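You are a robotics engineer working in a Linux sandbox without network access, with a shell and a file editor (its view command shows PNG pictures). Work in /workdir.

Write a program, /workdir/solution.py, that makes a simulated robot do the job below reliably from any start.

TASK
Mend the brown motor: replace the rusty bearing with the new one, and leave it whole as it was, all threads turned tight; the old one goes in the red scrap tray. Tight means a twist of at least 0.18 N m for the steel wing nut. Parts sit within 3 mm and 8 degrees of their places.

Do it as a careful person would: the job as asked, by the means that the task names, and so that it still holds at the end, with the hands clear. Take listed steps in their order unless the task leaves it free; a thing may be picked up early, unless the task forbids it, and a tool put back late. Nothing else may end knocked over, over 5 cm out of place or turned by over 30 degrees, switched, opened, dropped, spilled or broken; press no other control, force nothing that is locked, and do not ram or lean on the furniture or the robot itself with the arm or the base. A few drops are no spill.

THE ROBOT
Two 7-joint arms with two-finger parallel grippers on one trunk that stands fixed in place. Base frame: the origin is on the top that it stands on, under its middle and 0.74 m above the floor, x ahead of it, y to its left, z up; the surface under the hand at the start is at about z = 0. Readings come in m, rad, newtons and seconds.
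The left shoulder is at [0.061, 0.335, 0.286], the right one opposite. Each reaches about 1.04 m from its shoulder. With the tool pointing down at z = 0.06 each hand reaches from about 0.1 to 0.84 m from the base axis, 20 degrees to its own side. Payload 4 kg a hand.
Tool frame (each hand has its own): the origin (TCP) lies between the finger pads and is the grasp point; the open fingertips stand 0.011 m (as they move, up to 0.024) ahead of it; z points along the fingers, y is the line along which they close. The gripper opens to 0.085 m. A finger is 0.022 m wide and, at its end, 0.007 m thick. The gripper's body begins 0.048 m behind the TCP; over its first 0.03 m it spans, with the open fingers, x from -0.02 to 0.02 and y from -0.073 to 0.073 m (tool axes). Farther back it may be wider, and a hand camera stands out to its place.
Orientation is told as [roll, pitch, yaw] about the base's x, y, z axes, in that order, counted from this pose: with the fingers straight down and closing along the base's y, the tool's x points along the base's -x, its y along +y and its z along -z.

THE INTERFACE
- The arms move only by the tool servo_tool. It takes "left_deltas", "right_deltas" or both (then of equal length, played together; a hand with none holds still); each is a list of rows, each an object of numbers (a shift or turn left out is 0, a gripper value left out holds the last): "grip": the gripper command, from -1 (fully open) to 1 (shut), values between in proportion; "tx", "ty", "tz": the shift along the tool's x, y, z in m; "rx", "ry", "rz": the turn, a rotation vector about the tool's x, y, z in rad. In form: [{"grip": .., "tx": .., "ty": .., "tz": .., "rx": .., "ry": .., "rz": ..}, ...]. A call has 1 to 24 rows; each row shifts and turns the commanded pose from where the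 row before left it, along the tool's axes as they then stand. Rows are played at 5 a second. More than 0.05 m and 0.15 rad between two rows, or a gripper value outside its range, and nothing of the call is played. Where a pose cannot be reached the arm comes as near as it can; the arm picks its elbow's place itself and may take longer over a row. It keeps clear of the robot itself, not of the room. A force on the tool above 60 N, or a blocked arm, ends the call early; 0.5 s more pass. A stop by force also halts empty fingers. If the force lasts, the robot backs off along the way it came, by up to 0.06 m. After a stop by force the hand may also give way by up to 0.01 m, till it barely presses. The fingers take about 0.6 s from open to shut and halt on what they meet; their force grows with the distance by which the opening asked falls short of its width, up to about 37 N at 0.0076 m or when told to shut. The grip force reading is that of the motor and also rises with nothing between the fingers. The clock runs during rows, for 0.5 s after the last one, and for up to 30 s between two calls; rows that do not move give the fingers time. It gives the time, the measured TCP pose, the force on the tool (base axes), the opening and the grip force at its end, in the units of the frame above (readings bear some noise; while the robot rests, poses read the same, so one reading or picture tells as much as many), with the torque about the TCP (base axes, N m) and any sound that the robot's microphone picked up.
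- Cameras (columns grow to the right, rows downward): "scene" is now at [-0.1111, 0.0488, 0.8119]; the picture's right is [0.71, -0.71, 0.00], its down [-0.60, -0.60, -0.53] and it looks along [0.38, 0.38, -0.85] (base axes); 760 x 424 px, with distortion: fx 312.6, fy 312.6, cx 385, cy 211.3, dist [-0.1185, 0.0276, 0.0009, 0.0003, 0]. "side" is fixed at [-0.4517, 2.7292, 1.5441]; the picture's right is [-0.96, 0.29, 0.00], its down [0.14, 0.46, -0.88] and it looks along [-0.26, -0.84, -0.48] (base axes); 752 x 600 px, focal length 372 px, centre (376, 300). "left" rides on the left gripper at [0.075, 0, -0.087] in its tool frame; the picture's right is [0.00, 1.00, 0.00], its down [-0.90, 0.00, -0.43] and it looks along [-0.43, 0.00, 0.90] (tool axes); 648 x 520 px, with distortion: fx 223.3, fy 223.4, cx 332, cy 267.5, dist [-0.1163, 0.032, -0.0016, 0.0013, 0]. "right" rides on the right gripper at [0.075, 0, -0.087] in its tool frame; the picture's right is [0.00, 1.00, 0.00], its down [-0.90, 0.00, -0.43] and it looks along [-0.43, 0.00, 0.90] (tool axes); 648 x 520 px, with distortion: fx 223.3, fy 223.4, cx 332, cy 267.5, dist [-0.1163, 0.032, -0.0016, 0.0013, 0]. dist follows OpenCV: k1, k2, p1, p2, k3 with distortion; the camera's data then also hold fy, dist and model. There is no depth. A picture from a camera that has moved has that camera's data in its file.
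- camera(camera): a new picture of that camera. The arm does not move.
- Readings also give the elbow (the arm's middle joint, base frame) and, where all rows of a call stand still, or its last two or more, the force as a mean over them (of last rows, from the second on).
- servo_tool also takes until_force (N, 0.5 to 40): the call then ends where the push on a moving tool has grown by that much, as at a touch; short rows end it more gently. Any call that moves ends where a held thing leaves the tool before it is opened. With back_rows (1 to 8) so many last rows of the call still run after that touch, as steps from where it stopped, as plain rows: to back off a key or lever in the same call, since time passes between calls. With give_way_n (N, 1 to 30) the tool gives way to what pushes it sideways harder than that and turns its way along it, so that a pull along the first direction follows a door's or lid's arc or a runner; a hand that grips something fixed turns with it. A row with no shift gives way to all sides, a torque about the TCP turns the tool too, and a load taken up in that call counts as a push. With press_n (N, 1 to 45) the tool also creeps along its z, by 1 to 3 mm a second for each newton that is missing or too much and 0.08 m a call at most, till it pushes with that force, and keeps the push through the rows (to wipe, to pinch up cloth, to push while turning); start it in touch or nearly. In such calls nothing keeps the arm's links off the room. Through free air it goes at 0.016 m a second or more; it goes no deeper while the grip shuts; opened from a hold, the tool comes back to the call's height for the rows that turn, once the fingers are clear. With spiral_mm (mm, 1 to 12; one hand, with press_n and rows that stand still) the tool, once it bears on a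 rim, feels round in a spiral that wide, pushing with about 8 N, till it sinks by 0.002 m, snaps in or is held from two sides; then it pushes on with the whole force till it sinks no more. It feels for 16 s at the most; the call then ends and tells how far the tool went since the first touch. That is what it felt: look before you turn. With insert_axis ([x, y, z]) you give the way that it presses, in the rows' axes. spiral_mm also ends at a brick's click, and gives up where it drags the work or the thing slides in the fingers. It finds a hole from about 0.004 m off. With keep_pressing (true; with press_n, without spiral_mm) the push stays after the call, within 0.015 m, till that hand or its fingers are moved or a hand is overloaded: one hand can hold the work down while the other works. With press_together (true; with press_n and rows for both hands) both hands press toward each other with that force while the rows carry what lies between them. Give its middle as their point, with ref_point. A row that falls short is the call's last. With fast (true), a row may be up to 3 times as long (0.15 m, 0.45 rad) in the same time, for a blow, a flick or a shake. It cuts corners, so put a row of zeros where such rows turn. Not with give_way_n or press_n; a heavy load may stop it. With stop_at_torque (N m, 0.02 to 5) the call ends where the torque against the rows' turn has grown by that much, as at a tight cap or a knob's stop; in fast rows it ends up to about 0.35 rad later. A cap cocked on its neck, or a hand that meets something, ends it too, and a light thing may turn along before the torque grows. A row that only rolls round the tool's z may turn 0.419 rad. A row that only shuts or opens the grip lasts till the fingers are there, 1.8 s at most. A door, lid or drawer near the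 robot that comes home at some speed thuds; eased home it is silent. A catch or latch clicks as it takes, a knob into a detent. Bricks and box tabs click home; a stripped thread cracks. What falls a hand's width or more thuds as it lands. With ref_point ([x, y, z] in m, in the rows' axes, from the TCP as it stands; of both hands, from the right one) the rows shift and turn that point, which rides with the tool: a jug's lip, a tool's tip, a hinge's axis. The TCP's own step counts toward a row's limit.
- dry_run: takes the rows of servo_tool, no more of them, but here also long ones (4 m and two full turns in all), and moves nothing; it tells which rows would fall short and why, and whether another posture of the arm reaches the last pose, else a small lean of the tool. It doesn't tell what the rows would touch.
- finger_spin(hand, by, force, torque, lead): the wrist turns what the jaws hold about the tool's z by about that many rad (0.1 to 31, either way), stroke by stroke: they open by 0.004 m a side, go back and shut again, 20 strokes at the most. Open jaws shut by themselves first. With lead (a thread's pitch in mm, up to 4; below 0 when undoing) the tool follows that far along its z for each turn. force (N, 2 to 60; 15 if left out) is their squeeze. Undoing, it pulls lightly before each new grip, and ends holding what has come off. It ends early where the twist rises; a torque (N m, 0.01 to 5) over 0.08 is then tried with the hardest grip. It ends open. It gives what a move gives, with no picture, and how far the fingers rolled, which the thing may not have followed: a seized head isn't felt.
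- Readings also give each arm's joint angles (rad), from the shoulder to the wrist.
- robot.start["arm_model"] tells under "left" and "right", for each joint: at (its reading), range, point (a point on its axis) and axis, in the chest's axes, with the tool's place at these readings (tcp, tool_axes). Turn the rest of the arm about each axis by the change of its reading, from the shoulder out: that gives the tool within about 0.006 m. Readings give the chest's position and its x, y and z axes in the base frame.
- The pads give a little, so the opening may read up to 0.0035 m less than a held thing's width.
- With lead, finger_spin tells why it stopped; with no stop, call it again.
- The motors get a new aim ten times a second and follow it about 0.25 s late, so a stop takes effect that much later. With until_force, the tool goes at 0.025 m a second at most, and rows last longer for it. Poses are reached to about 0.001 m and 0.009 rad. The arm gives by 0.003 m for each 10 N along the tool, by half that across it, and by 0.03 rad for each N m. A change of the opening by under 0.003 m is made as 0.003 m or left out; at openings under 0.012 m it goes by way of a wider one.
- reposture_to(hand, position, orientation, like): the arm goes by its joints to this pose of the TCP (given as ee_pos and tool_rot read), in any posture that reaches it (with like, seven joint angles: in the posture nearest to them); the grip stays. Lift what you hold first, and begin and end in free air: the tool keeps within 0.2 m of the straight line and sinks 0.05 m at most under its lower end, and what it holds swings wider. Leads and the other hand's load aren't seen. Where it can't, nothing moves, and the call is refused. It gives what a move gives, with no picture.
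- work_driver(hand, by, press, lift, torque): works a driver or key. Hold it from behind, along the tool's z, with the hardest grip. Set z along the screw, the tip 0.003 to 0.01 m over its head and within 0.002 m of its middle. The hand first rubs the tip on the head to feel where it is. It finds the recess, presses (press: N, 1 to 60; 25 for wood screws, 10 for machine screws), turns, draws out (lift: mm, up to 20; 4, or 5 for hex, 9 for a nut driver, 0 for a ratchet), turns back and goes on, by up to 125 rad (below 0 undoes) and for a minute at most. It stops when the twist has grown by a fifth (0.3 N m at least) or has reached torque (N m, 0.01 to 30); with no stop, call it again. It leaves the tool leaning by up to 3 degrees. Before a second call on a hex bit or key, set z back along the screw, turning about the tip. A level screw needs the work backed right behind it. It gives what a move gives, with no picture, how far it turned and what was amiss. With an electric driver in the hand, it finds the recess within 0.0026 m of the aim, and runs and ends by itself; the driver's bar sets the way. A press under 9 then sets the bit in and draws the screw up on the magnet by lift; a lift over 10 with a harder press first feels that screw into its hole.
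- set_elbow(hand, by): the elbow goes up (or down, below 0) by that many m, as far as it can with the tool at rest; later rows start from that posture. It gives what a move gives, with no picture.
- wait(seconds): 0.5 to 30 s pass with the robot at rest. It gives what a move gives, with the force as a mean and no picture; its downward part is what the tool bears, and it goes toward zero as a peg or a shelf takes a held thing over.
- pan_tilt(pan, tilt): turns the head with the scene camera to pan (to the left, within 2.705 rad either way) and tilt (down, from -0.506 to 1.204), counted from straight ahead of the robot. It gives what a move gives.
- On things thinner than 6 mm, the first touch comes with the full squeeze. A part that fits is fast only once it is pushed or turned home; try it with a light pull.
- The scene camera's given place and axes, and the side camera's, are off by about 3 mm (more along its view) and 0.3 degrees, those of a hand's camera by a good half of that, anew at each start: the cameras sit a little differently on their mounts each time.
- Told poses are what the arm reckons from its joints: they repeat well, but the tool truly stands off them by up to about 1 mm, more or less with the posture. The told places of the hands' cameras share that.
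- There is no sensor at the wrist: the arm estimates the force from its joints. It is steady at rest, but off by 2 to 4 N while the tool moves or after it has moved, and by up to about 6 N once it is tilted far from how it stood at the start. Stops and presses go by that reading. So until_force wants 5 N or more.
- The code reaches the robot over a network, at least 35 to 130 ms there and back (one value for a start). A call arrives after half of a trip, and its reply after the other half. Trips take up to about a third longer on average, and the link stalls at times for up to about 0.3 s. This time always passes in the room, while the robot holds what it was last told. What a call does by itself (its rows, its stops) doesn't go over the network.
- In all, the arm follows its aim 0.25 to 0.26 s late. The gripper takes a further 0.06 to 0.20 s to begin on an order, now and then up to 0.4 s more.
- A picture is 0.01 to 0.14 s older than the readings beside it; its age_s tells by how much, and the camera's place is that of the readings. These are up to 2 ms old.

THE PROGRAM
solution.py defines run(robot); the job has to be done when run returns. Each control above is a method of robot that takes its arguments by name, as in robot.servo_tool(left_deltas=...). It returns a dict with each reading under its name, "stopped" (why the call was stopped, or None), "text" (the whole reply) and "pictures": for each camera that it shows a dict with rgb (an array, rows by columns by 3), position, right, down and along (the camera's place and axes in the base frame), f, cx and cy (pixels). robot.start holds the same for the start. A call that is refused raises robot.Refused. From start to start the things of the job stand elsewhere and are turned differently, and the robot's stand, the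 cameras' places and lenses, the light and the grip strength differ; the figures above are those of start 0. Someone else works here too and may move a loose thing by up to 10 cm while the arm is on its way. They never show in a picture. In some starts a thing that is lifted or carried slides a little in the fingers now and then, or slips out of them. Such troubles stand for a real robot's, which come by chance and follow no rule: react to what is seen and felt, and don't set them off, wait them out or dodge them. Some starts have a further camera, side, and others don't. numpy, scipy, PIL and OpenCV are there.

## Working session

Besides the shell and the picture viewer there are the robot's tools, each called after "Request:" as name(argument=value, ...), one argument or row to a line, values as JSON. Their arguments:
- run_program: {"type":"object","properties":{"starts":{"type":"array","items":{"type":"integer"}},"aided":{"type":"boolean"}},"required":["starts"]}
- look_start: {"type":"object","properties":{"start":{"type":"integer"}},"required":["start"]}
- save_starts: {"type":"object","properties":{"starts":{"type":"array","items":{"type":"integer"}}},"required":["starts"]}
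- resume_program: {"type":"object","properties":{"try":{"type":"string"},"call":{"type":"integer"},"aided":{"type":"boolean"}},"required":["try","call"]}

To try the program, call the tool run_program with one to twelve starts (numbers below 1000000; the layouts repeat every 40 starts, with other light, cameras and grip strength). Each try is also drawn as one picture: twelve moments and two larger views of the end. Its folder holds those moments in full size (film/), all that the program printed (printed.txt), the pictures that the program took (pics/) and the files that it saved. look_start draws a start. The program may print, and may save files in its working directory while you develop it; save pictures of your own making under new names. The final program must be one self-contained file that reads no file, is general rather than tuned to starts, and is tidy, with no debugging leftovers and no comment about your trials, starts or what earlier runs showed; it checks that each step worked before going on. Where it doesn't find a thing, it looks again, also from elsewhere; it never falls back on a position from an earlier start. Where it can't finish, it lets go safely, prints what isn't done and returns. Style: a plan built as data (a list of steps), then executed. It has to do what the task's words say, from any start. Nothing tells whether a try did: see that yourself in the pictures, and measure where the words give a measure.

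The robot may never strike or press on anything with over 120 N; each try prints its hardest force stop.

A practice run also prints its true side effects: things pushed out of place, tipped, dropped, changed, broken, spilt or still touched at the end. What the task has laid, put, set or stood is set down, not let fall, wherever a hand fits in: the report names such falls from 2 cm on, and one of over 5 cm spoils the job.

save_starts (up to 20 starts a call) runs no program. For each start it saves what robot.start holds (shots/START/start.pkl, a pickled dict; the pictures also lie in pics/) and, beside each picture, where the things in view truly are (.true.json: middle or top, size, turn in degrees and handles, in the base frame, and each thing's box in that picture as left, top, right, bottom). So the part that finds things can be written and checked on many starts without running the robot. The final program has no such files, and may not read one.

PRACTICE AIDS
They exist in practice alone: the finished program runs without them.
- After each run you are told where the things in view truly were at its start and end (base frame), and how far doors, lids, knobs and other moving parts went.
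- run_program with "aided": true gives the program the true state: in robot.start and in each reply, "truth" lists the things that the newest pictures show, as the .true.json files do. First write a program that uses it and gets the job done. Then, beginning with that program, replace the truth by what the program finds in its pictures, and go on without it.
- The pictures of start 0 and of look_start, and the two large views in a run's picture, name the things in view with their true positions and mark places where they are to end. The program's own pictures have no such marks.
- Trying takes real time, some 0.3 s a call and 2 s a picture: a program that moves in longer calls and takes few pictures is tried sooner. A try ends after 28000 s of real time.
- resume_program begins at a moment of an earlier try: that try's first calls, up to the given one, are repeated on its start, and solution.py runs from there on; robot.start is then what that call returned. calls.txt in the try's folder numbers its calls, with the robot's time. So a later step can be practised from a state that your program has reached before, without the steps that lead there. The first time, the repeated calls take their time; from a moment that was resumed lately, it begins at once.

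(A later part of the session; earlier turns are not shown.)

View /workdir/v/a.png

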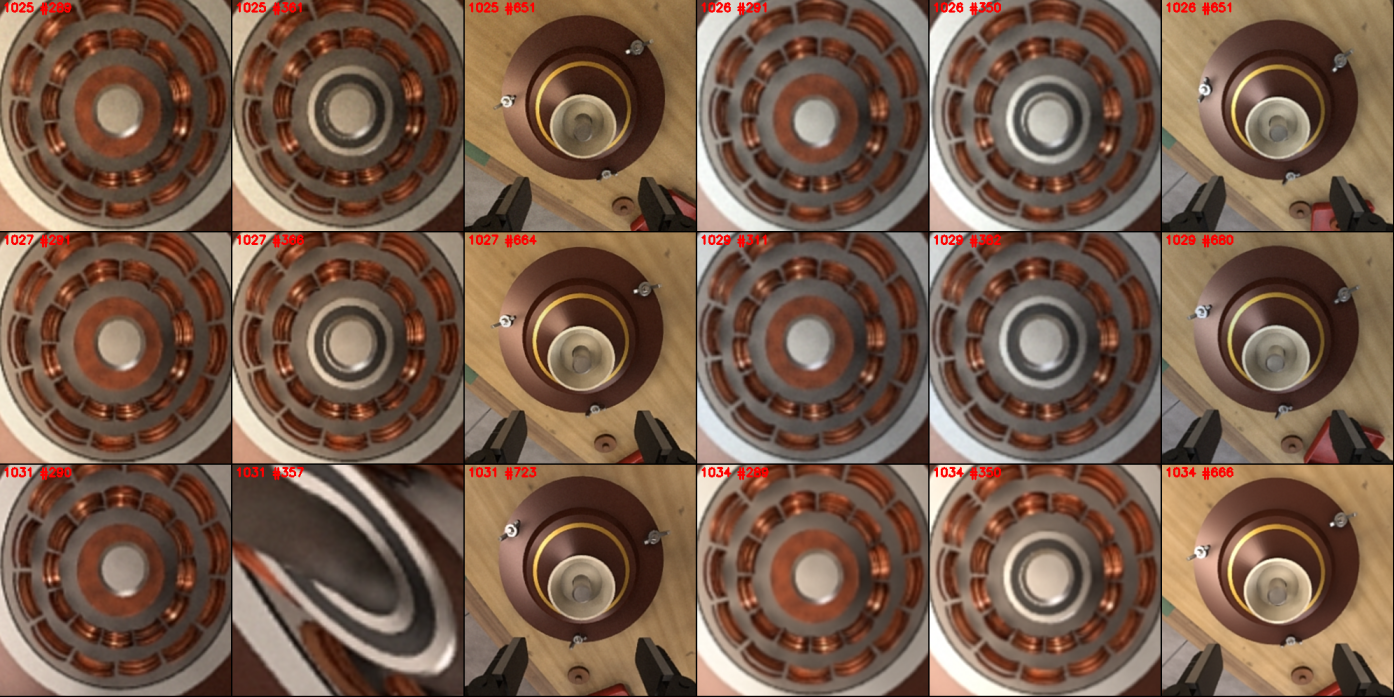

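Request:
run_program(
  starts=[1036,1037,1038,1039,1040,1041,1042,1043,1044,1045,1046,1047],
  aided=false,
)

```text
start 1036: the program ran to its end; ended at 1288 s after 603 calls; force stops 0; side effects: none; picture: runs/039_start1036/film.png
truly, at the start (base frame, m): new bearing middle [0.605, 0.476, 0.015], turned 86.0 degrees; motor top cover middle [0.52, 0.59, 0.072], turned -135.0 degrees; cream canopy middle [0.52, 0.59, 0.108], turned -135.0 degrees; steel wing nut middle [0.581, 0.529, 0.06], turned -135.0 degrees; steel wing nut middle [0.542, 0.674, 0.06], turned -135.0 degrees; steel wing nut middle [0.436, 0.568, 0.06], turned -135.0 degrees; red scrap tray top [0.262, 0.472, 0.013], turned 3.0 degrees; blue work t-shirt middle [0.293, 0.114, 0.044], its own corners (two of the hem, then the upper outer ends) [[0.222, 0.174, 0.003], [0.313, 0.119, 0.002], [0.148, 0.083, 0.012], [0.287, 0.204, 0.001]], the middle of its top edge [0.348, 0.014, 0.004], 12% lying open; bright starting coil middle [0.187, -0.074, 0.034], turned -45.0 degrees; dark running coil middle [0.138, -0.025, 0.034], turned -45.0 degrees; dark running coil middle [0.152, -0.11, 0.034], turned -45.0 degrees; red scrap tray middle [0.262, 0.472, 0.02], turned 3.0 degrees; bright starting coil middle [0.103, -0.06, 0.034], turned -45.0 degrees
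truly, at the end (base frame, m): motor top cover middle [0.518, 0.591, 0.072], turned -136.0 degrees; cream canopy middle [0.518, 0.592, 0.108], turned -146.0 degrees; steel wing nut middle [0.579, 0.529, 0.06], turned 157.0 degrees; steel wing nut middle [0.542, 0.674, 0.06], turned 141.0 degrees; steel wing nut middle [0.435, 0.569, 0.06], turned 148.0 degrees; rusty bearing middle [0.266, 0.479, 0.019], turned -136.0 degrees; red scrap tray top [0.262, 0.472, 0.013], turned 3.0 degrees; ceiling fan motor middle [0.519, 0.591, 0.071], turned -135.0 degrees; ceiling fan job board middle [0.53, 0.58, 0.016], turned -135.0 degrees; blue work t-shirt middle [0.293, 0.114, 0.044], its own corners (two of the hem, then the upper outer ends) [[0.222, 0.174, 0.003], [0.313, 0.119, 0.002], [0.148, 0.083, 0.012], [0.287, 0.204, 0.001]], the middle of its top edge [0.348, 0.014, 0.004], 12% lying open; red scrap tray middle [0.262, 0.472, 0.02], turned 3.0 degrees; ceiling fan leaflet middle [0.728, 0.348, 0.133], turned -138.0 degrees; bright starting coil middle [0.187, -0.074, 0.034], turned -45.0 degrees; dark running coil middle [0.138, -0.025, 0.034], turned -45.0 degrees; dark running coil middle [0.152, -0.11, 0.034], turned -45.0 degrees; bright starting coil middle [0.103, -0.06, 0.034], turned -45.0 degrees
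The motor is mended.

start 1037: the program ran to its end; ended at 1342 s after 652 calls; force stops 0; side effects: none; picture: runs/039_start1037/film.png
truly, at the start (base frame, m): new bearing middle [0.255, 0.542, 0.015], turned -162.0 degrees; motor top cover middle [0.484, 0.555, 0.072], turned -135.0 degrees; cream canopy middle [0.484, 0.555, 0.108], turned -135.0 degrees; steel wing nut middle [0.546, 0.494, 0.06], turned -135.0 degrees; steel wing nut middle [0.507, 0.639, 0.06], turned -135.0 degrees; steel wing nut middle [0.401, 0.533, 0.06], turned -135.0 degrees; red scrap tray top [0.226, 0.417, 0.013], turned -135.0 degrees; blue work t-shirt middle [0.258, 0.078, 0.044], its own corners (two of the hem, then the upper outer ends) [[0.186, 0.139, 0.003], [0.278, 0.084, 0.002], [0.113, 0.047, 0.012], [0.252, 0.168, 0.001]], the middle of its top edge [0.313, -0.021, 0.004], 12% lying open; ceiling fan motor middle [0.484, 0.555, 0.071], turned -135.0 degrees; ceiling fan job board middle [0.495, 0.544, 0.016], turned -135.0 degrees; red scrap tray middle [0.226, 0.417, 0.02], turned -135.0 degrees; bright starting coil middle [0.152, -0.11, 0.034], turned -45.0 degrees; dark running coil middle [0.103, -0.06, 0.034], turned -45.0 degrees; ceiling fan leaflet middle [0.751, 0.346, 0.133], turned -137.0 degrees
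truly, at the end (base frame, m): motor top cover middle [0.483, 0.555, 0.072], turned -137.0 degrees; cream canopy middle [0.484, 0.555, 0.108], turned -137.0 degrees; steel wing nut middle [0.543, 0.492, 0.06], turned 104.0 degrees; steel wing nut middle [0.508, 0.637, 0.06], turned -68.0 degrees; steel wing nut middle [0.399, 0.535, 0.06], turned 106.0 degrees; rusty bearing middle [0.233, 0.421, 0.019], turned -118.0 degrees; red scrap tray top [0.226, 0.417, 0.013], turned -135.0 degrees; ceiling fan motor middle [0.483, 0.555, 0.071], turned -137.0 degrees; ceiling fan job board middle [0.495, 0.545, 0.016], turned -135.0 degrees; blue work t-shirt middle [0.258, 0.078, 0.044], its own corners (two of the hem, then the upper outer ends) [[0.186, 0.139, 0.003], [0.278, 0.084, 0.002], [0.113, 0.047, 0.012], [0.252, 0.168, 0.001]], the middle of its top edge [0.313, -0.021, 0.004], 12% lying open; red scrap tray middle [0.226, 0.417, 0.02], turned -135.0 degrees; ceiling fan leaflet middle [0.751, 0.346, 0.133], turned -137.0 degrees; bright starting coil middle [0.152, -0.11, 0.034], turned -45.0 degrees; dark running coil middle [0.103, -0.06, 0.034], turned -45.0 degrees
The motor is mended.

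start 1038: the program ran to its end; ended at 1335 s after 634 calls; force stops 0; side effects: none; picture: runs/039_start1038/film.png
truly, at the start (base frame, m): new bearing middle [0.593, 0.472, 0.015], turned 58.0 degrees; motor top cover middle [0.52, 0.59, 0.072], turned -135.0 degrees; cream canopy middle [0.52, 0.59, 0.108], turned -135.0 degrees; steel wing nut middle [0.581, 0.529, 0.06], turned -135.0 degrees; steel wing nut middle [0.436, 0.568, 0.06], turned -135.0 degrees; red scrap tray top [0.262, 0.452, 0.013], turned -135.0 degrees; blue work t-shirt middle [0.293, 0.114, 0.044], its own corners (two of the hem, then the upper outer ends) [[0.222, 0.174, 0.003], [0.313, 0.119, 0.002], [0.148, 0.083, 0.012], [0.287, 0.204, 0.001]], the middle of its top edge [0.348, 0.014, 0.004], 12% lying open; red scrap tray middle [0.262, 0.452, 0.02], turned -135.0 degrees; bright starting coil middle [0.187, -0.074, 0.034], turned -45.0 degrees; dark running coil middle [0.138, -0.025, 0.034], turned -45.0 degrees; ceiling fan motor middle [0.52, 0.59, 0.071], turned -135.0 degrees; dark running coil middle [0.152, -0.11, 0.034], turned -45.0 degrees; bright starting coil middle [0.103, -0.06, 0.034], turned -45.0 degrees; ceiling fan job board middle [0.53, 0.58, 0.016], turned -135.0 degrees; bright starting coil middle [0.117, -0.145, 0.034], turned -45.0 degrees
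truly, at the end (base frame, m): motor top cover middle [0.519, 0.59, 0.072], turned -135.0 degrees; cream canopy middle [0.519, 0.59, 0.108], turned -136.0 degrees; steel wing nut middle [0.58, 0.528, 0.06], turned 157.0 degrees; steel wing nut middle [0.542, 0.673, 0.06], turned 136.0 degrees; steel wing nut middle [0.436, 0.568, 0.06], turned -25.0 degrees; rusty bearing middle [0.268, 0.456, 0.019], turned -135.0 degrees; red scrap tray top [0.262, 0.453, 0.013], turned -135.0 degrees; ceiling fan motor middle [0.52, 0.59, 0.071], turned -135.0 degrees; ceiling fan job board middle [0.531, 0.58, 0.016], turned -135.0 degrees; blue work t-shirt middle [0.293, 0.114, 0.044], its own corners (two of the hem, then the upper outer ends) [[0.222, 0.174, 0.003], [0.313, 0.119, 0.002], [0.148, 0.083, 0.012], [0.287, 0.204, 0.001]], the middle of its top edge [0.348, 0.014, 0.004], 12% lying open; red scrap tray middle [0.262, 0.453, 0.02], turned -135.0 degrees; bright starting coil middle [0.187, -0.074, 0.034], turned -45.0 degrees; ceiling fan leaflet middle [0.739, 0.325, 0.133], turned -137.0 degrees; dark running coil middle [0.138, -0.025, 0.034], turned -45.0 degrees; dark running coil middle [0.152, -0.11, 0.034], turned -45.0 degrees; bright starting coil middle [0.103, -0.06, 0.034], turned -45.0 degrees
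fit the new bearing: the fingers missed the new bearing
The motor is mended.

start 1039: the program ran to its end; ended at 1266 s after 602 calls; force stops 0; side effects: none; picture: runs/039_start1039/film.png
truly, at the start (base frame, m): new bearing middle [0.356, 0.452, 0.015], turned -41.0 degrees; motor top cover middle [0.484, 0.555, 0.072], turned -135.0 degrees; cream canopy middle [0.484, 0.555, 0.108], turned -135.0 degrees; steel wing nut middle [0.546, 0.494, 0.06], turned -135.0 degrees; steel wing nut middle [0.507, 0.639, 0.06], turned -135.0 degrees; steel wing nut middle [0.401, 0.533, 0.06], turned -135.0 degrees; red scrap tray top [0.25, 0.421, 0.013], turned 49.0 degrees; blue work t-shirt middle [0.258, 0.078, 0.044], its own corners (two of the hem, then the upper outer ends) [[0.186, 0.139, 0.003], [0.278, 0.084, 0.002], [0.113, 0.047, 0.012], [0.252, 0.168, 0.001]], the middle of its top edge [0.313, -0.021, 0.004], 12% lying open; ceiling fan motor middle [0.484, 0.555, 0.071], turned -135.0 degrees; ceiling fan job board middle [0.495, 0.544, 0.016], turned -135.0 degrees; red scrap tray middle [0.25, 0.421, 0.02], turned 49.0 degrees; bright starting coil middle [0.152, -0.11, 0.034], turned -45.0 degrees
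truly, at the end (base frame, m): motor top cover middle [0.483, 0.553, 0.072], turned -135.0 degrees; cream canopy middle [0.484, 0.553, 0.108], turned -137.0 degrees; steel wing nut middle [0.545, 0.493, 0.06], turned 117.0 degrees; steel wing nut middle [0.506, 0.637, 0.06], turned 119.0 degrees; steel wing nut middle [0.4, 0.531, 0.06], turned 127.0 degrees; rusty bearing middle [0.254, 0.422, 0.019], turned -120.0 degrees; red scrap tray top [0.25, 0.421, 0.013], turned 49.0 degrees; ceiling fan motor middle [0.483, 0.554, 0.071], turned -135.0 degrees; ceiling fan job board middle [0.495, 0.544, 0.016], turned -135.0 degrees; blue work t-shirt middle [0.258, 0.078, 0.044], its own corners (two of the hem, then the upper outer ends) [[0.186, 0.139, 0.003], [0.278, 0.084, 0.002], [0.113, 0.047, 0.012], [0.252, 0.168, 0.001]], the middle of its top edge [0.313, -0.021, 0.004], 12% lying open; red scrap tray middle [0.25, 0.421, 0.02], turned 49.0 degrees; ceiling fan leaflet middle [0.738, 0.326, 0.133], turned -131.0 degrees; bright starting coil middle [0.152, -0.11, 0.034], turned -45.0 degrees
The motor is mended.

start 1040: the program ran to its end; ended at 1344 s after 631 calls; force stops 0; side effects: none; picture: runs/039_start1040/film.png
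truly, at the start (base frame, m): new bearing middle [0.321, 0.605, 0.015], turned 77.0 degrees; motor top cover middle [0.484, 0.555, 0.072], turned -135.0 degrees; cream canopy middle [0.484, 0.555, 0.108], turned -135.0 degrees; steel wing nut middle [0.546, 0.494, 0.06], turned -135.0 degrees; steel wing nut middle [0.507, 0.639, 0.06], turned -135.0 degrees; steel wing nut middle [0.401, 0.533, 0.06], turned -135.0 degrees; red scrap tray top [0.226, 0.417, 0.013], turned -135.0 degrees; blue work t-shirt middle [0.258, 0.078, 0.044], its own corners (two of the hem, then the upper outer ends) [[0.186, 0.139, 0.003], [0.278, 0.084, 0.002], [0.113, 0.047, 0.012], [0.252, 0.168, 0.001]], the middle of its top edge [0.313, -0.021, 0.004], 12% lying open; bright starting coil middle [0.152, -0.11, 0.034], turned -45.0 degrees; dark running coil middle [0.103, -0.06, 0.034], turned -45.0 degrees; ceiling fan motor middle [0.484, 0.555, 0.071], turned -135.0 degrees; dark running coil middle [0.117, -0.145, 0.034], turned -45.0 degrees; bright starting coil middle [0.067, -0.095, 0.034], turned -45.0 degrees; ceiling fan job board middle [0.495, 0.544, 0.016], turned -135.0 degrees; red scrap tray middle [0.226, 0.417, 0.02], turned -135.0 degrees; bright starting coil middle [0.081, -0.18, 0.034], turned -45.0 degrees
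truly, at the end (base frame, m): new bearing middle [0.484, 0.553, 0.074], turned 73.0 degrees; motor top cover middle [0.484, 0.553, 0.072], turned -136.0 degrees; cream canopy middle [0.484, 0.554, 0.108], turned -138.0 degrees; steel wing nut middle [0.544, 0.491, 0.06], turned 108.0 degrees; steel wing nut middle [0.507, 0.637, 0.06], turned 126.0 degrees; steel wing nut middle [0.4, 0.532, 0.06], turned 130.0 degrees; rusty bearing middle [0.233, 0.422, 0.019], turned -113.0 degrees; red scrap tray top [0.226, 0.417, 0.013], turned -135.0 degrees; ceiling fan motor middle [0.483, 0.553, 0.071], turned -136.0 degrees; ceiling fan job board middle [0.495, 0.544, 0.016], turned -135.0 degrees; blue work t-shirt middle [0.258, 0.078, 0.044], its own corners (two of the hem, then the upper outer ends) [[0.186, 0.139, 0.003], [0.278, 0.084, 0.002], [0.113, 0.047, 0.012], [0.252, 0.168, 0.001]], the middle of its top edge [0.313, -0.021, 0.004], 12% lying open; bright starting coil middle [0.152, -0.11, 0.034], turned -45.0 degrees; ceiling fan leaflet middle [0.687, 0.331, 0.133], turned -136.0 degrees; red scrap tray middle [0.226, 0.417, 0.02], turned -135.0 degrees; dark running coil middle [0.103, -0.06, 0.034], turned -45.0 degrees; dark running coil middle [0.117, -0.145, 0.034], turned -45.0 degrees
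take the second wing nut off: stopped in row 7 (left hand): the held thing left the tool; the commanded pose is now the measured one
freeing the hand: the second wing nut slipped out
The motor is mended.

start 1041: the program ran to its end; ended at 1287 s after 612 calls; force stops 0; side effects: none; picture: runs/039_start1041/film.png
truly, at the start (base frame, m): new bearing middle [0.424, 0.399, 0.015], turned -91.0 degrees; motor top cover middle [0.484, 0.555, 0.072], turned -135.0 degrees; cream canopy middle [0.484, 0.555, 0.108], turned -135.0 degrees; steel wing nut middle [0.546, 0.494, 0.06], turned -135.0 degrees; steel wing nut middle [0.507, 0.639, 0.06], turned -135.0 degrees; steel wing nut middle [0.401, 0.533, 0.06], turned -135.0 degrees; red scrap tray top [0.279, 0.416, 0.013], turned 13.0 degrees; blue work t-shirt middle [0.258, 0.078, 0.044], its own corners (two of the hem, then the upper outer ends) [[0.186, 0.139, 0.003], [0.278, 0.084, 0.002], [0.113, 0.047, 0.012], [0.252, 0.168, 0.001]], the middle of its top edge [0.313, -0.021, 0.004], 12% lying open; ceiling fan motor middle [0.484, 0.555, 0.071], turned -135.0 degrees; bright starting coil middle [0.152, -0.11, 0.034], turned -45.0 degrees; dark running coil middle [0.103, -0.06, 0.034], turned -45.0 degrees; ceiling fan job board middle [0.495, 0.544, 0.016], turned -135.0 degrees; red scrap tray middle [0.279, 0.416, 0.02], turned 13.0 degrees; dark running coil middle [0.117, -0.145, 0.034], turned -45.0 degrees; bright starting coil middle [0.067, -0.095, 0.034], turned -45.0 degrees; bright starting coil middle [0.081, -0.18, 0.034], turned -45.0 degrees
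truly, at the end (base frame, m): new bearing middle [0.484, 0.554, 0.074], turned -92.0 degrees; motor top cover middle [0.484, 0.554, 0.072], turned -135.0 degrees; cream canopy middle [0.484, 0.554, 0.108], turned -137.0 degrees; steel wing nut middle [0.545, 0.492, 0.06], turned 116.0 degrees; steel wing nut middle [0.506, 0.637, 0.06], turned -84.0 degrees; steel wing nut middle [0.401, 0.531, 0.06], turned 114.0 degrees; rusty bearing middle [0.285, 0.417, 0.019], turned -125.0 degrees; red scrap tray top [0.279, 0.416, 0.013], turned 13.0 degrees; ceiling fan motor middle [0.484, 0.553, 0.071], turned -135.0 degrees; ceiling fan job board middle [0.495, 0.544, 0.016], turned -135.0 degrees; blue work t-shirt middle [0.258, 0.078, 0.044], its own corners (two of the hem, then the upper outer ends) [[0.186, 0.139, 0.003], [0.278, 0.084, 0.002], [0.113, 0.047, 0.012], [0.252, 0.168, 0.001]], the middle of its top edge [0.313, -0.021, 0.004], 12% lying open; red scrap tray middle [0.279, 0.416, 0.02], turned 13.0 degrees; bright starting coil middle [0.152, -0.11, 0.034], turned -45.0 degrees; dark running coil middle [0.103, -0.06, 0.034], turned -45.0 degrees; dark running coil middle [0.117, -0.145, 0.034], turned -45.0 degrees; ceiling fan leaflet middle [0.73, 0.314, 0.133], turned -146.0 degrees
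The motor is mended.

start 1042: the program ran to its end; ended at 1356 s after 669 calls; force stops 0; side effects: none; picture: runs/039_start1042/film.png
truly, at the start (base frame, m): new bearing middle [0.323, 0.518, 0.019], turned 135.0 degrees; motor top cover middle [0.484, 0.555, 0.072], turned -135.0 degrees; cream canopy middle [0.484, 0.555, 0.108], turned -135.0 degrees; steel wing nut middle [0.546, 0.494, 0.06], turned -135.0 degrees; steel wing nut middle [0.507, 0.639, 0.06], turned -135.0 degrees; steel wing nut middle [0.401, 0.533, 0.06], turned -135.0 degrees; red scrap tray top [0.226, 0.417, 0.013], turned -135.0 degrees; blue work t-shirt middle [0.258, 0.078, 0.044], its own corners (two of the hem, then the upper outer ends) [[0.186, 0.139, 0.003], [0.278, 0.084, 0.002], [0.113, 0.047, 0.012], [0.252, 0.168, 0.001]], the middle of its top edge [0.313, -0.021, 0.004], 12% lying open; bright starting coil middle [0.152, -0.11, 0.034], turned -45.0 degrees; red scrap tray middle [0.226, 0.417, 0.02], turned -135.0 degrees; dark running coil middle [0.103, -0.06, 0.034], turned -45.0 degrees; dark running coil middle [0.117, -0.145, 0.034], turned -45.0 degrees; bright starting coil middle [0.067, -0.095, 0.034], turned -45.0 degrees
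truly, at the end (base frame, m): new bearing middle [0.484, 0.553, 0.074], turned 139.0 degrees; motor top cover middle [0.484, 0.553, 0.072], turned -135.0 degrees; cream canopy middle [0.484, 0.553, 0.108], turned -137.0 degrees; steel wing nut middle [0.545, 0.492, 0.06], turned 155.0 degrees; steel wing nut middle [0.507, 0.637, 0.06], turned 148.0 degrees; steel wing nut middle [0.4, 0.532, 0.06], turned 160.0 degrees; rusty bearing middle [0.23, 0.418, 0.019], turned -153.0 degrees; red scrap tray top [0.226, 0.417, 0.013], turned -135.0 degrees; ceiling fan motor middle [0.484, 0.554, 0.071], turned -135.0 degrees; ceiling fan job board middle [0.495, 0.544, 0.016], turned -135.0 degrees; blue work t-shirt middle [0.258, 0.078, 0.044], its own corners (two of the hem, then the upper outer ends) [[0.186, 0.139, 0.003], [0.278, 0.084, 0.002], [0.113, 0.047, 0.012], [0.252, 0.168, 0.001]], the middle of its top edge [0.313, -0.021, 0.004], 12% lying open; red scrap tray middle [0.226, 0.417, 0.02], turned -135.0 degrees; ceiling fan leaflet middle [0.74, 0.324, 0.133], turned -146.0 degrees; bright starting coil middle [0.152, -0.11, 0.034], turned -45.0 degrees; dark running coil middle [0.103, -0.06, 0.034], turned -45.0 degrees; dark running coil middle [0.117, -0.145, 0.034], turned -45.0 degrees
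fit the new bearing: the fingers missed the new bearing
The motor is mended.

start 1043: the program ran to its end; ended at 1255 s after 605 calls; force stops 0; side effects: none; picture: runs/039_start1043/film.png
truly, at the start (base frame, m): new bearing middle [0.357, 0.457, 0.015], turned -147.0 degrees; motor top cover middle [0.484, 0.555, 0.072], turned -135.0 degrees; cream canopy middle [0.484, 0.555, 0.108], turned -135.0 degrees; steel wing nut middle [0.546, 0.494, 0.06], turned -135.0 degrees; steel wing nut middle [0.507, 0.639, 0.06], turned -135.0 degrees; steel wing nut middle [0.401, 0.533, 0.06], turned -135.0 degrees; red scrap tray top [0.221, 0.472, 0.013], turned -148.0 degrees; blue work t-shirt middle [0.258, 0.078, 0.044], its own corners (two of the hem, then the upper outer ends) [[0.186, 0.139, 0.003], [0.278, 0.084, 0.002], [0.113, 0.047, 0.012], [0.252, 0.168, 0.001]], the middle of its top edge [0.313, -0.021, 0.004], 12% lying open; ceiling fan motor middle [0.484, 0.555, 0.071], turned -135.0 degrees; bright starting coil middle [0.152, -0.11, 0.034], turned -45.0 degrees; red scrap tray middle [0.221, 0.472, 0.02], turned -148.0 degrees; dark running coil middle [0.103, -0.06, 0.034], turned -45.0 degrees; ceiling fan job board middle [0.495, 0.544, 0.016], turned -135.0 degrees; dark running coil middle [0.117, -0.145, 0.034], turned -45.0 degrees; bright starting coil middle [0.067, -0.095, 0.034], turned -45.0 degrees; bright starting coil middle [0.081, -0.18, 0.034], turned -45.0 degrees
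truly, at the end (base frame, m): motor top cover middle [0.484, 0.557, 0.072], turned -136.0 degrees; cream canopy middle [0.485, 0.556, 0.108], turned -137.0 degrees; steel wing nut middle [0.544, 0.493, 0.06], turned 112.0 degrees; steel wing nut middle [0.509, 0.639, 0.06], turned 119.0 degrees; steel wing nut middle [0.4, 0.535, 0.06], turned 124.0 degrees; rusty bearing middle [0.232, 0.479, 0.019], turned -105.0 degrees; red scrap tray top [0.222, 0.472, 0.013], turned -148.0 degrees; ceiling fan motor middle [0.484, 0.556, 0.071], turned -136.0 degrees; ceiling fan job board middle [0.495, 0.545, 0.016], turned -135.0 degrees; blue work t-shirt middle [0.258, 0.078, 0.044], its own corners (two of the hem, then the upper outer ends) [[0.186, 0.139, 0.003], [0.278, 0.084, 0.002], [0.113, 0.047, 0.012], [0.252, 0.168, 0.001]], the middle of its top edge [0.313, -0.021, 0.004], 12% lying open; red scrap tray middle [0.222, 0.472, 0.02], turned -148.0 degrees; bright starting coil middle [0.152, -0.11, 0.034], turned -45.0 degrees; dark running coil middle [0.103, -0.06, 0.034], turned -45.0 degrees; ceiling fan leaflet middle [0.753, 0.355, 0.133], turned -141.0 degrees; dark running coil middle [0.117, -0.145, 0.034], turned -45.0 degrees; bright starting coil middle [0.067, -0.095, 0.034], turned -45.0 degrees
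The motor is mended.

start 1044: the program ran to its end; ended at 1223 s after 594 calls; force stops 0; side effects: none; picture: runs/039_start1044/film.png
truly, at the start (base frame, m): new bearing middle [0.397, 0.454, 0.015], turned -143.0 degrees; motor top cover middle [0.484, 0.555, 0.072], turned -135.0 degrees; cream canopy middle [0.484, 0.555, 0.108], turned -135.0 degrees; steel wing nut middle [0.546, 0.494, 0.06], turned -135.0 degrees; steel wing nut middle [0.507, 0.639, 0.06], turned -135.0 degrees; steel wing nut middle [0.401, 0.533, 0.06], turned -135.0 degrees; red scrap tray top [0.226, 0.417, 0.013], turned -135.0 degrees; blue work t-shirt middle [0.258, 0.078, 0.044], its own corners (two of the hem, then the upper outer ends) [[0.186, 0.139, 0.003], [0.278, 0.084, 0.002], [0.113, 0.047, 0.012], [0.252, 0.168, 0.001]], the middle of its top edge [0.313, -0.021, 0.004], 12% lying open; ceiling fan motor middle [0.484, 0.555, 0.071], turned -135.0 degrees; ceiling fan job board middle [0.495, 0.544, 0.016], turned -135.0 degrees; red scrap tray middle [0.226, 0.417, 0.02], turned -135.0 degrees; bright starting coil middle [0.152, -0.11, 0.034], turned -45.0 degrees; dark running coil middle [0.103, -0.06, 0.034], turned -45.0 degrees; dark running coil middle [0.117, -0.145, 0.034], turned -45.0 degrees; bright starting coil middle [0.067, -0.095, 0.034], turned -45.0 degrees
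truly, at the end (base frame, m): motor top cover middle [0.483, 0.554, 0.072], turned -135.0 degrees; cream canopy middle [0.483, 0.554, 0.108], turned -138.0 degrees; steel wing nut middle [0.544, 0.493, 0.06], turned 129.0 degrees; steel wing nut middle [0.505, 0.638, 0.06], turned 113.0 degrees; steel wing nut middle [0.399, 0.532, 0.06], turned 136.0 degrees; rusty bearing middle [0.233, 0.421, 0.019], turned -111.0 degrees; red scrap tray top [0.226, 0.417, 0.013], turned -135.0 degrees; ceiling fan motor middle [0.483, 0.554, 0.071], turned -135.0 degrees; ceiling fan job board middle [0.495, 0.544, 0.016], turned -135.0 degrees; blue work t-shirt middle [0.258, 0.078, 0.044], its own corners (two of the hem, then the upper outer ends) [[0.186, 0.139, 0.003], [0.278, 0.084, 0.002], [0.113, 0.047, 0.012], [0.252, 0.168, 0.001]], the middle of its top edge [0.313, -0.021, 0.004], 12% lying open; red scrap tray middle [0.226, 0.417, 0.02], turned -135.0 degrees; bright starting coil middle [0.152, -0.11, 0.034], turned -45.0 degrees; dark running coil middle [0.103, -0.06, 0.034], turned -45.0 degrees; ceiling fan leaflet middle [0.714, 0.293, 0.133], turned -145.0 degrees; dark running coil middle [0.117, -0.145, 0.034], turned -45.0 degrees; bright starting coil middle [0.067, -0.095, 0.034], turned -45.0 degrees
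The motor is mended.

start 1045: the program ran to its end; ended at 1251 s after 615 calls; force stops 0; side effects: none; picture: runs/039_start1045/film.png
truly, at the start (base frame, m): new bearing middle [0.324, 0.588, 0.015], turned 131.0 degrees; motor top cover middle [0.484, 0.555, 0.072], turned -135.0 degrees; cream canopy middle [0.484, 0.555, 0.108], turned -135.0 degrees; steel wing nut middle [0.546, 0.494, 0.06], turned -135.0 degrees; steel wing nut middle [0.507, 0.639, 0.06], turned -135.0 degrees; steel wing nut middle [0.401, 0.533, 0.06], turned -135.0 degrees; red scrap tray top [0.318, 0.408, 0.013], turned 65.0 degrees; ceiling fan motor middle [0.484, 0.555, 0.071], turned -135.0 degrees; blue work t-shirt middle [0.258, 0.078, 0.044], its own corners (two of the hem, then the upper outer ends) [[0.186, 0.139, 0.003], [0.278, 0.084, 0.002], [0.113, 0.047, 0.012], [0.252, 0.168, 0.001]], the middle of its top edge [0.313, -0.021, 0.004], 12% lying open; red scrap tray middle [0.318, 0.408, 0.02], turned 65.0 degrees; ceiling fan job board middle [0.495, 0.544, 0.016], turned -135.0 degrees; bright starting coil middle [0.152, -0.11, 0.034], turned -45.0 degrees; dark running coil middle [0.103, -0.06, 0.034], turned -45.0 degrees
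truly, at the end (base frame, m): motor top cover middle [0.484, 0.556, 0.072], turned -136.0 degrees; cream canopy middle [0.484, 0.556, 0.108], turned -138.0 degrees; steel wing nut middle [0.544, 0.494, 0.06], turned 110.0 degrees; steel wing nut middle [0.506, 0.639, 0.06], turned 110.0 degrees; steel wing nut middle [0.4, 0.534, 0.06], turned 107.0 degrees; rusty bearing middle [0.325, 0.411, 0.019], turned -123.0 degrees; red scrap tray top [0.318, 0.408, 0.013], turned 65.0 degrees; ceiling fan motor middle [0.483, 0.556, 0.071], turned -135.0 degrees; ceiling fan job board middle [0.495, 0.545, 0.016], turned -135.0 degrees; red scrap tray middle [0.318, 0.408, 0.02], turned 65.0 degrees; blue work t-shirt middle [0.258, 0.078, 0.044], its own corners (two of the hem, then the upper outer ends) [[0.186, 0.139, 0.003], [0.278, 0.084, 0.002], [0.113, 0.047, 0.012], [0.252, 0.168, 0.001]], the middle of its top edge [0.313, -0.021, 0.004], 12% lying open; ceiling fan leaflet middle [0.729, 0.337, 0.133], turned -138.0 degrees; bright starting coil middle [0.152, -0.11, 0.034], turned -45.0 degrees; dark running coil middle [0.103, -0.06, 0.034], turned -45.0 degrees
The motor is mended.

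start 1046: the program ran to its end; ended at 1296 s after 640 calls; force stops 0; side effects: none; picture: runs/039_start1046/film.png
truly, at the start (base frame, m): new bearing middle [0.248, 0.53, 0.015], turned -78.0 degrees; motor top cover middle [0.484, 0.555, 0.072], turned -135.0 degrees; cream canopy middle [0.484, 0.555, 0.108], turned -135.0 degrees; steel wing nut middle [0.546, 0.494, 0.06], turned -135.0 degrees; steel wing nut middle [0.507, 0.639, 0.06], turned -135.0 degrees; steel wing nut middle [0.401, 0.533, 0.06], turned -135.0 degrees; red scrap tray top [0.226, 0.417, 0.013], turned -135.0 degrees; blue work t-shirt middle [0.258, 0.078, 0.044], its own corners (two of the hem, then the upper outer ends) [[0.186, 0.139, 0.003], [0.278, 0.084, 0.002], [0.113, 0.047, 0.012], [0.252, 0.168, 0.001]], the middle of its top edge [0.313, -0.021, 0.004], 12% lying open; ceiling fan motor middle [0.484, 0.555, 0.071], turned -135.0 degrees; ceiling fan job board middle [0.495, 0.544, 0.016], turned -135.0 degrees; bright starting coil middle [0.152, -0.11, 0.034], turned -45.0 degrees; dark running coil middle [0.103, -0.06, 0.034], turned -45.0 degrees; ceiling fan leaflet middle [0.728, 0.371, 0.133], turned -135.0 degrees; dark running coil middle [0.117, -0.145, 0.034], turned -45.0 degrees; red scrap tray middle [0.226, 0.417, 0.02], turned -135.0 degrees; bright starting coil middle [0.081, -0.18, 0.034], turned -45.0 degrees
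truly, at the end (base frame, m): motor top cover middle [0.483, 0.555, 0.072], turned -135.0 degrees; cream canopy middle [0.484, 0.555, 0.108], turned -137.0 degrees; steel wing nut middle [0.544, 0.493, 0.06], turned -88.0 degrees; steel wing nut middle [0.505, 0.638, 0.06], turned 108.0 degrees; steel wing nut middle [0.399, 0.532, 0.06], turned 145.0 degrees; rusty bearing middle [0.23, 0.419, 0.019], turned -112.0 degrees; red scrap tray top [0.227, 0.417, 0.013], turned -135.0 degrees; ceiling fan motor middle [0.483, 0.554, 0.071], turned -135.0 degrees; ceiling fan job board middle [0.495, 0.544, 0.016], turned -135.0 degrees; blue work t-shirt middle [0.258, 0.078, 0.044], its own corners (two of the hem, then the upper outer ends) [[0.186, 0.139, 0.003], [0.278, 0.084, 0.002], [0.113, 0.047, 0.012], [0.252, 0.168, 0.001]], the middle of its top edge [0.313, -0.021, 0.004], 12% lying open; bright starting coil middle [0.152, -0.11, 0.034], turned -45.0 degrees; red scrap tray middle [0.227, 0.417, 0.02], turned -135.0 degrees; ceiling fan leaflet middle [0.728, 0.371, 0.133], turned -135.0 degrees; dark running coil middle [0.103, -0.06, 0.034], turned -45.0 degrees; dark running coil middle [0.117, -0.145, 0.034], turned -45.0 degrees; bright starting coil middle [0.067, -0.095, 0.034], turned -45.0 degrees
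The motor is mended.

start 1047: the program ran to its end; ended at 1304 s after 621 calls; force stops 0; side effects: none; picture: runs/039_start1047/film.png
truly, at the start (base frame, m): new bearing middle [0.344, 0.435, 0.015], turned 0.0 degrees; motor top cover middle [0.484, 0.555, 0.072], turned -135.0 degrees; cream canopy middle [0.484, 0.555, 0.108], turned -135.0 degrees; steel wing nut middle [0.546, 0.494, 0.06], turned -135.0 degrees; steel wing nut middle [0.507, 0.639, 0.06], turned -135.0 degrees; steel wing nut middle [0.401, 0.533, 0.06], turned -135.0 degrees; red scrap tray top [0.226, 0.417, 0.013], turned -135.0 degrees; blue work t-shirt middle [0.258, 0.078, 0.044], its own corners (two of the hem, then the upper outer ends) [[0.186, 0.139, 0.003], [0.278, 0.084, 0.002], [0.113, 0.047, 0.012], [0.252, 0.168, 0.001]], the middle of its top edge [0.313, -0.021, 0.004], 12% lying open; ceiling fan motor middle [0.484, 0.555, 0.071], turned -135.0 degrees; bright starting coil middle [0.152, -0.11, 0.034], turned -45.0 degrees; red scrap tray middle [0.226, 0.417, 0.02], turned -135.0 degrees; dark running coil middle [0.103, -0.06, 0.034], turned -45.0 degrees; ceiling fan job board middle [0.495, 0.544, 0.016], turned -135.0 degrees; dark running coil middle [0.117, -0.145, 0.034], turned -45.0 degrees
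truly, at the end (base frame, m): motor top cover middle [0.483, 0.556, 0.072], turned -137.0 degrees; cream canopy middle [0.483, 0.556, 0.108], turned -137.0 degrees; steel wing nut middle [0.542, 0.493, 0.06], turned -70.0 degrees; steel wing nut middle [0.507, 0.638, 0.06], turned 123.0 degrees; steel wing nut middle [0.398, 0.535, 0.06], turned 107.0 degrees; rusty bearing middle [0.236, 0.423, 0.019], turned -116.0 degrees; red scrap tray top [0.226, 0.417, 0.013], turned -135.0 degrees; ceiling fan motor middle [0.482, 0.555, 0.071], turned -136.0 degrees; ceiling fan job board middle [0.495, 0.545, 0.016], turned -135.0 degrees; blue work t-shirt middle [0.258, 0.078, 0.044], its own corners (two of the hem, then the upper outer ends) [[0.186, 0.139, 0.003], [0.278, 0.084, 0.002], [0.113, 0.047, 0.012], [0.252, 0.168, 0.001]], the middle of its top edge [0.313, -0.021, 0.004], 12% lying open; red scrap tray middle [0.226, 0.417, 0.02], turned -135.0 degrees; bright starting coil middle [0.152, -0.11, 0.034], turned -45.0 degrees; ceiling fan leaflet middle [0.763, 0.348, 0.133], turned -134.0 degrees; dark running coil middle [0.103, -0.06, 0.034], turned -45.0 degrees; dark running coil middle [0.117, -0.145, 0.034], turned -45.0 degrees
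The motor is mended.
```

```bash
cd /workdir
md5sum solution.py final_v2.py; grep -nE "open\(|pickle|truth|imread|imwrite|log\(" solution.py; for n in 1036 1037 1038 1039 1043 1044 1045 1046; do cmp solution.py runs/039_start$n/solution.py; done
python3 dev/seated.py 039_start1036 039_start1037 039_start1038 039_start1039 039_start1043 039_start1044 039_start1045 039_start1046 && python3 -c "
import cv2; i=cv2.imread('v/a.png'); cv2.imwrite('v/a.png',cv2.resize(i,None,fx=0.6,fy=0.6,interpolation=cv2.INTER_AREA))"
```

```text
aec919861e5dbbe27ed4480280b82908  solution.py
aec919861e5dbbe27ed4480280b82908  final_v2.py
184:        red, green, blue = np.log(cv2.GaussianBlur(self.rgb, (0, 0), 0.5) + 8).transpose(2, 0, 1)
432:            light = view.sample("light", points) > np.log(0.85 * BOARD_COLOUR[2])
441:        red, yellow = -np.diff(np.log(BOARD_COLOUR + 8))
039_start1036 rusty best 289 0.18 new best 352 0.9
039_start1037 rusty best 296 0.23 new best 378 0.96
039_start1038 rusty best 291 0.22 new best 383 0.86
039_start1039 rusty best 287 0.38 new best 345 0.89
039_start1043 rusty best 292 0.27 new best 353 0.89
039_start1044 rusty best 286 0.27 new best 348 0.86
039_start1045 rusty best 292 0.21 new best 363 0.94
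039_start1046 rusty best 297 0.3 new best 359 0.86
```

View /workdir/v/a.png

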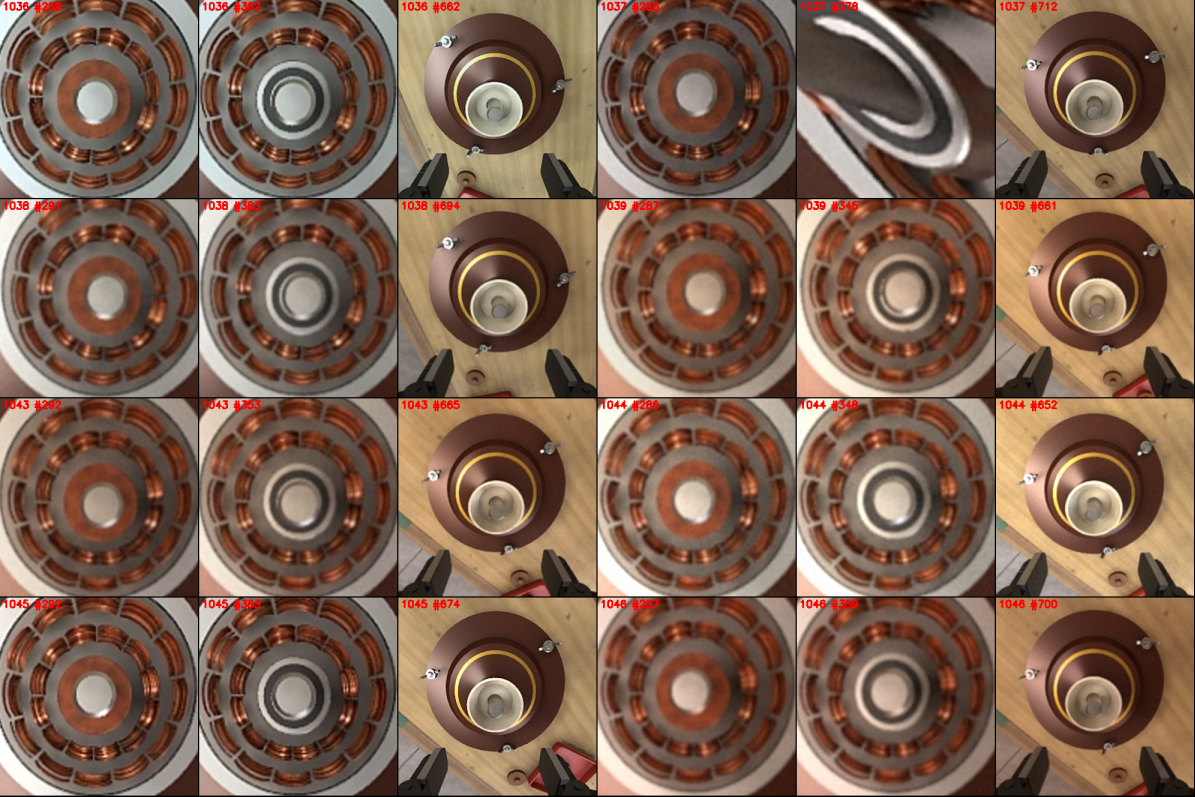

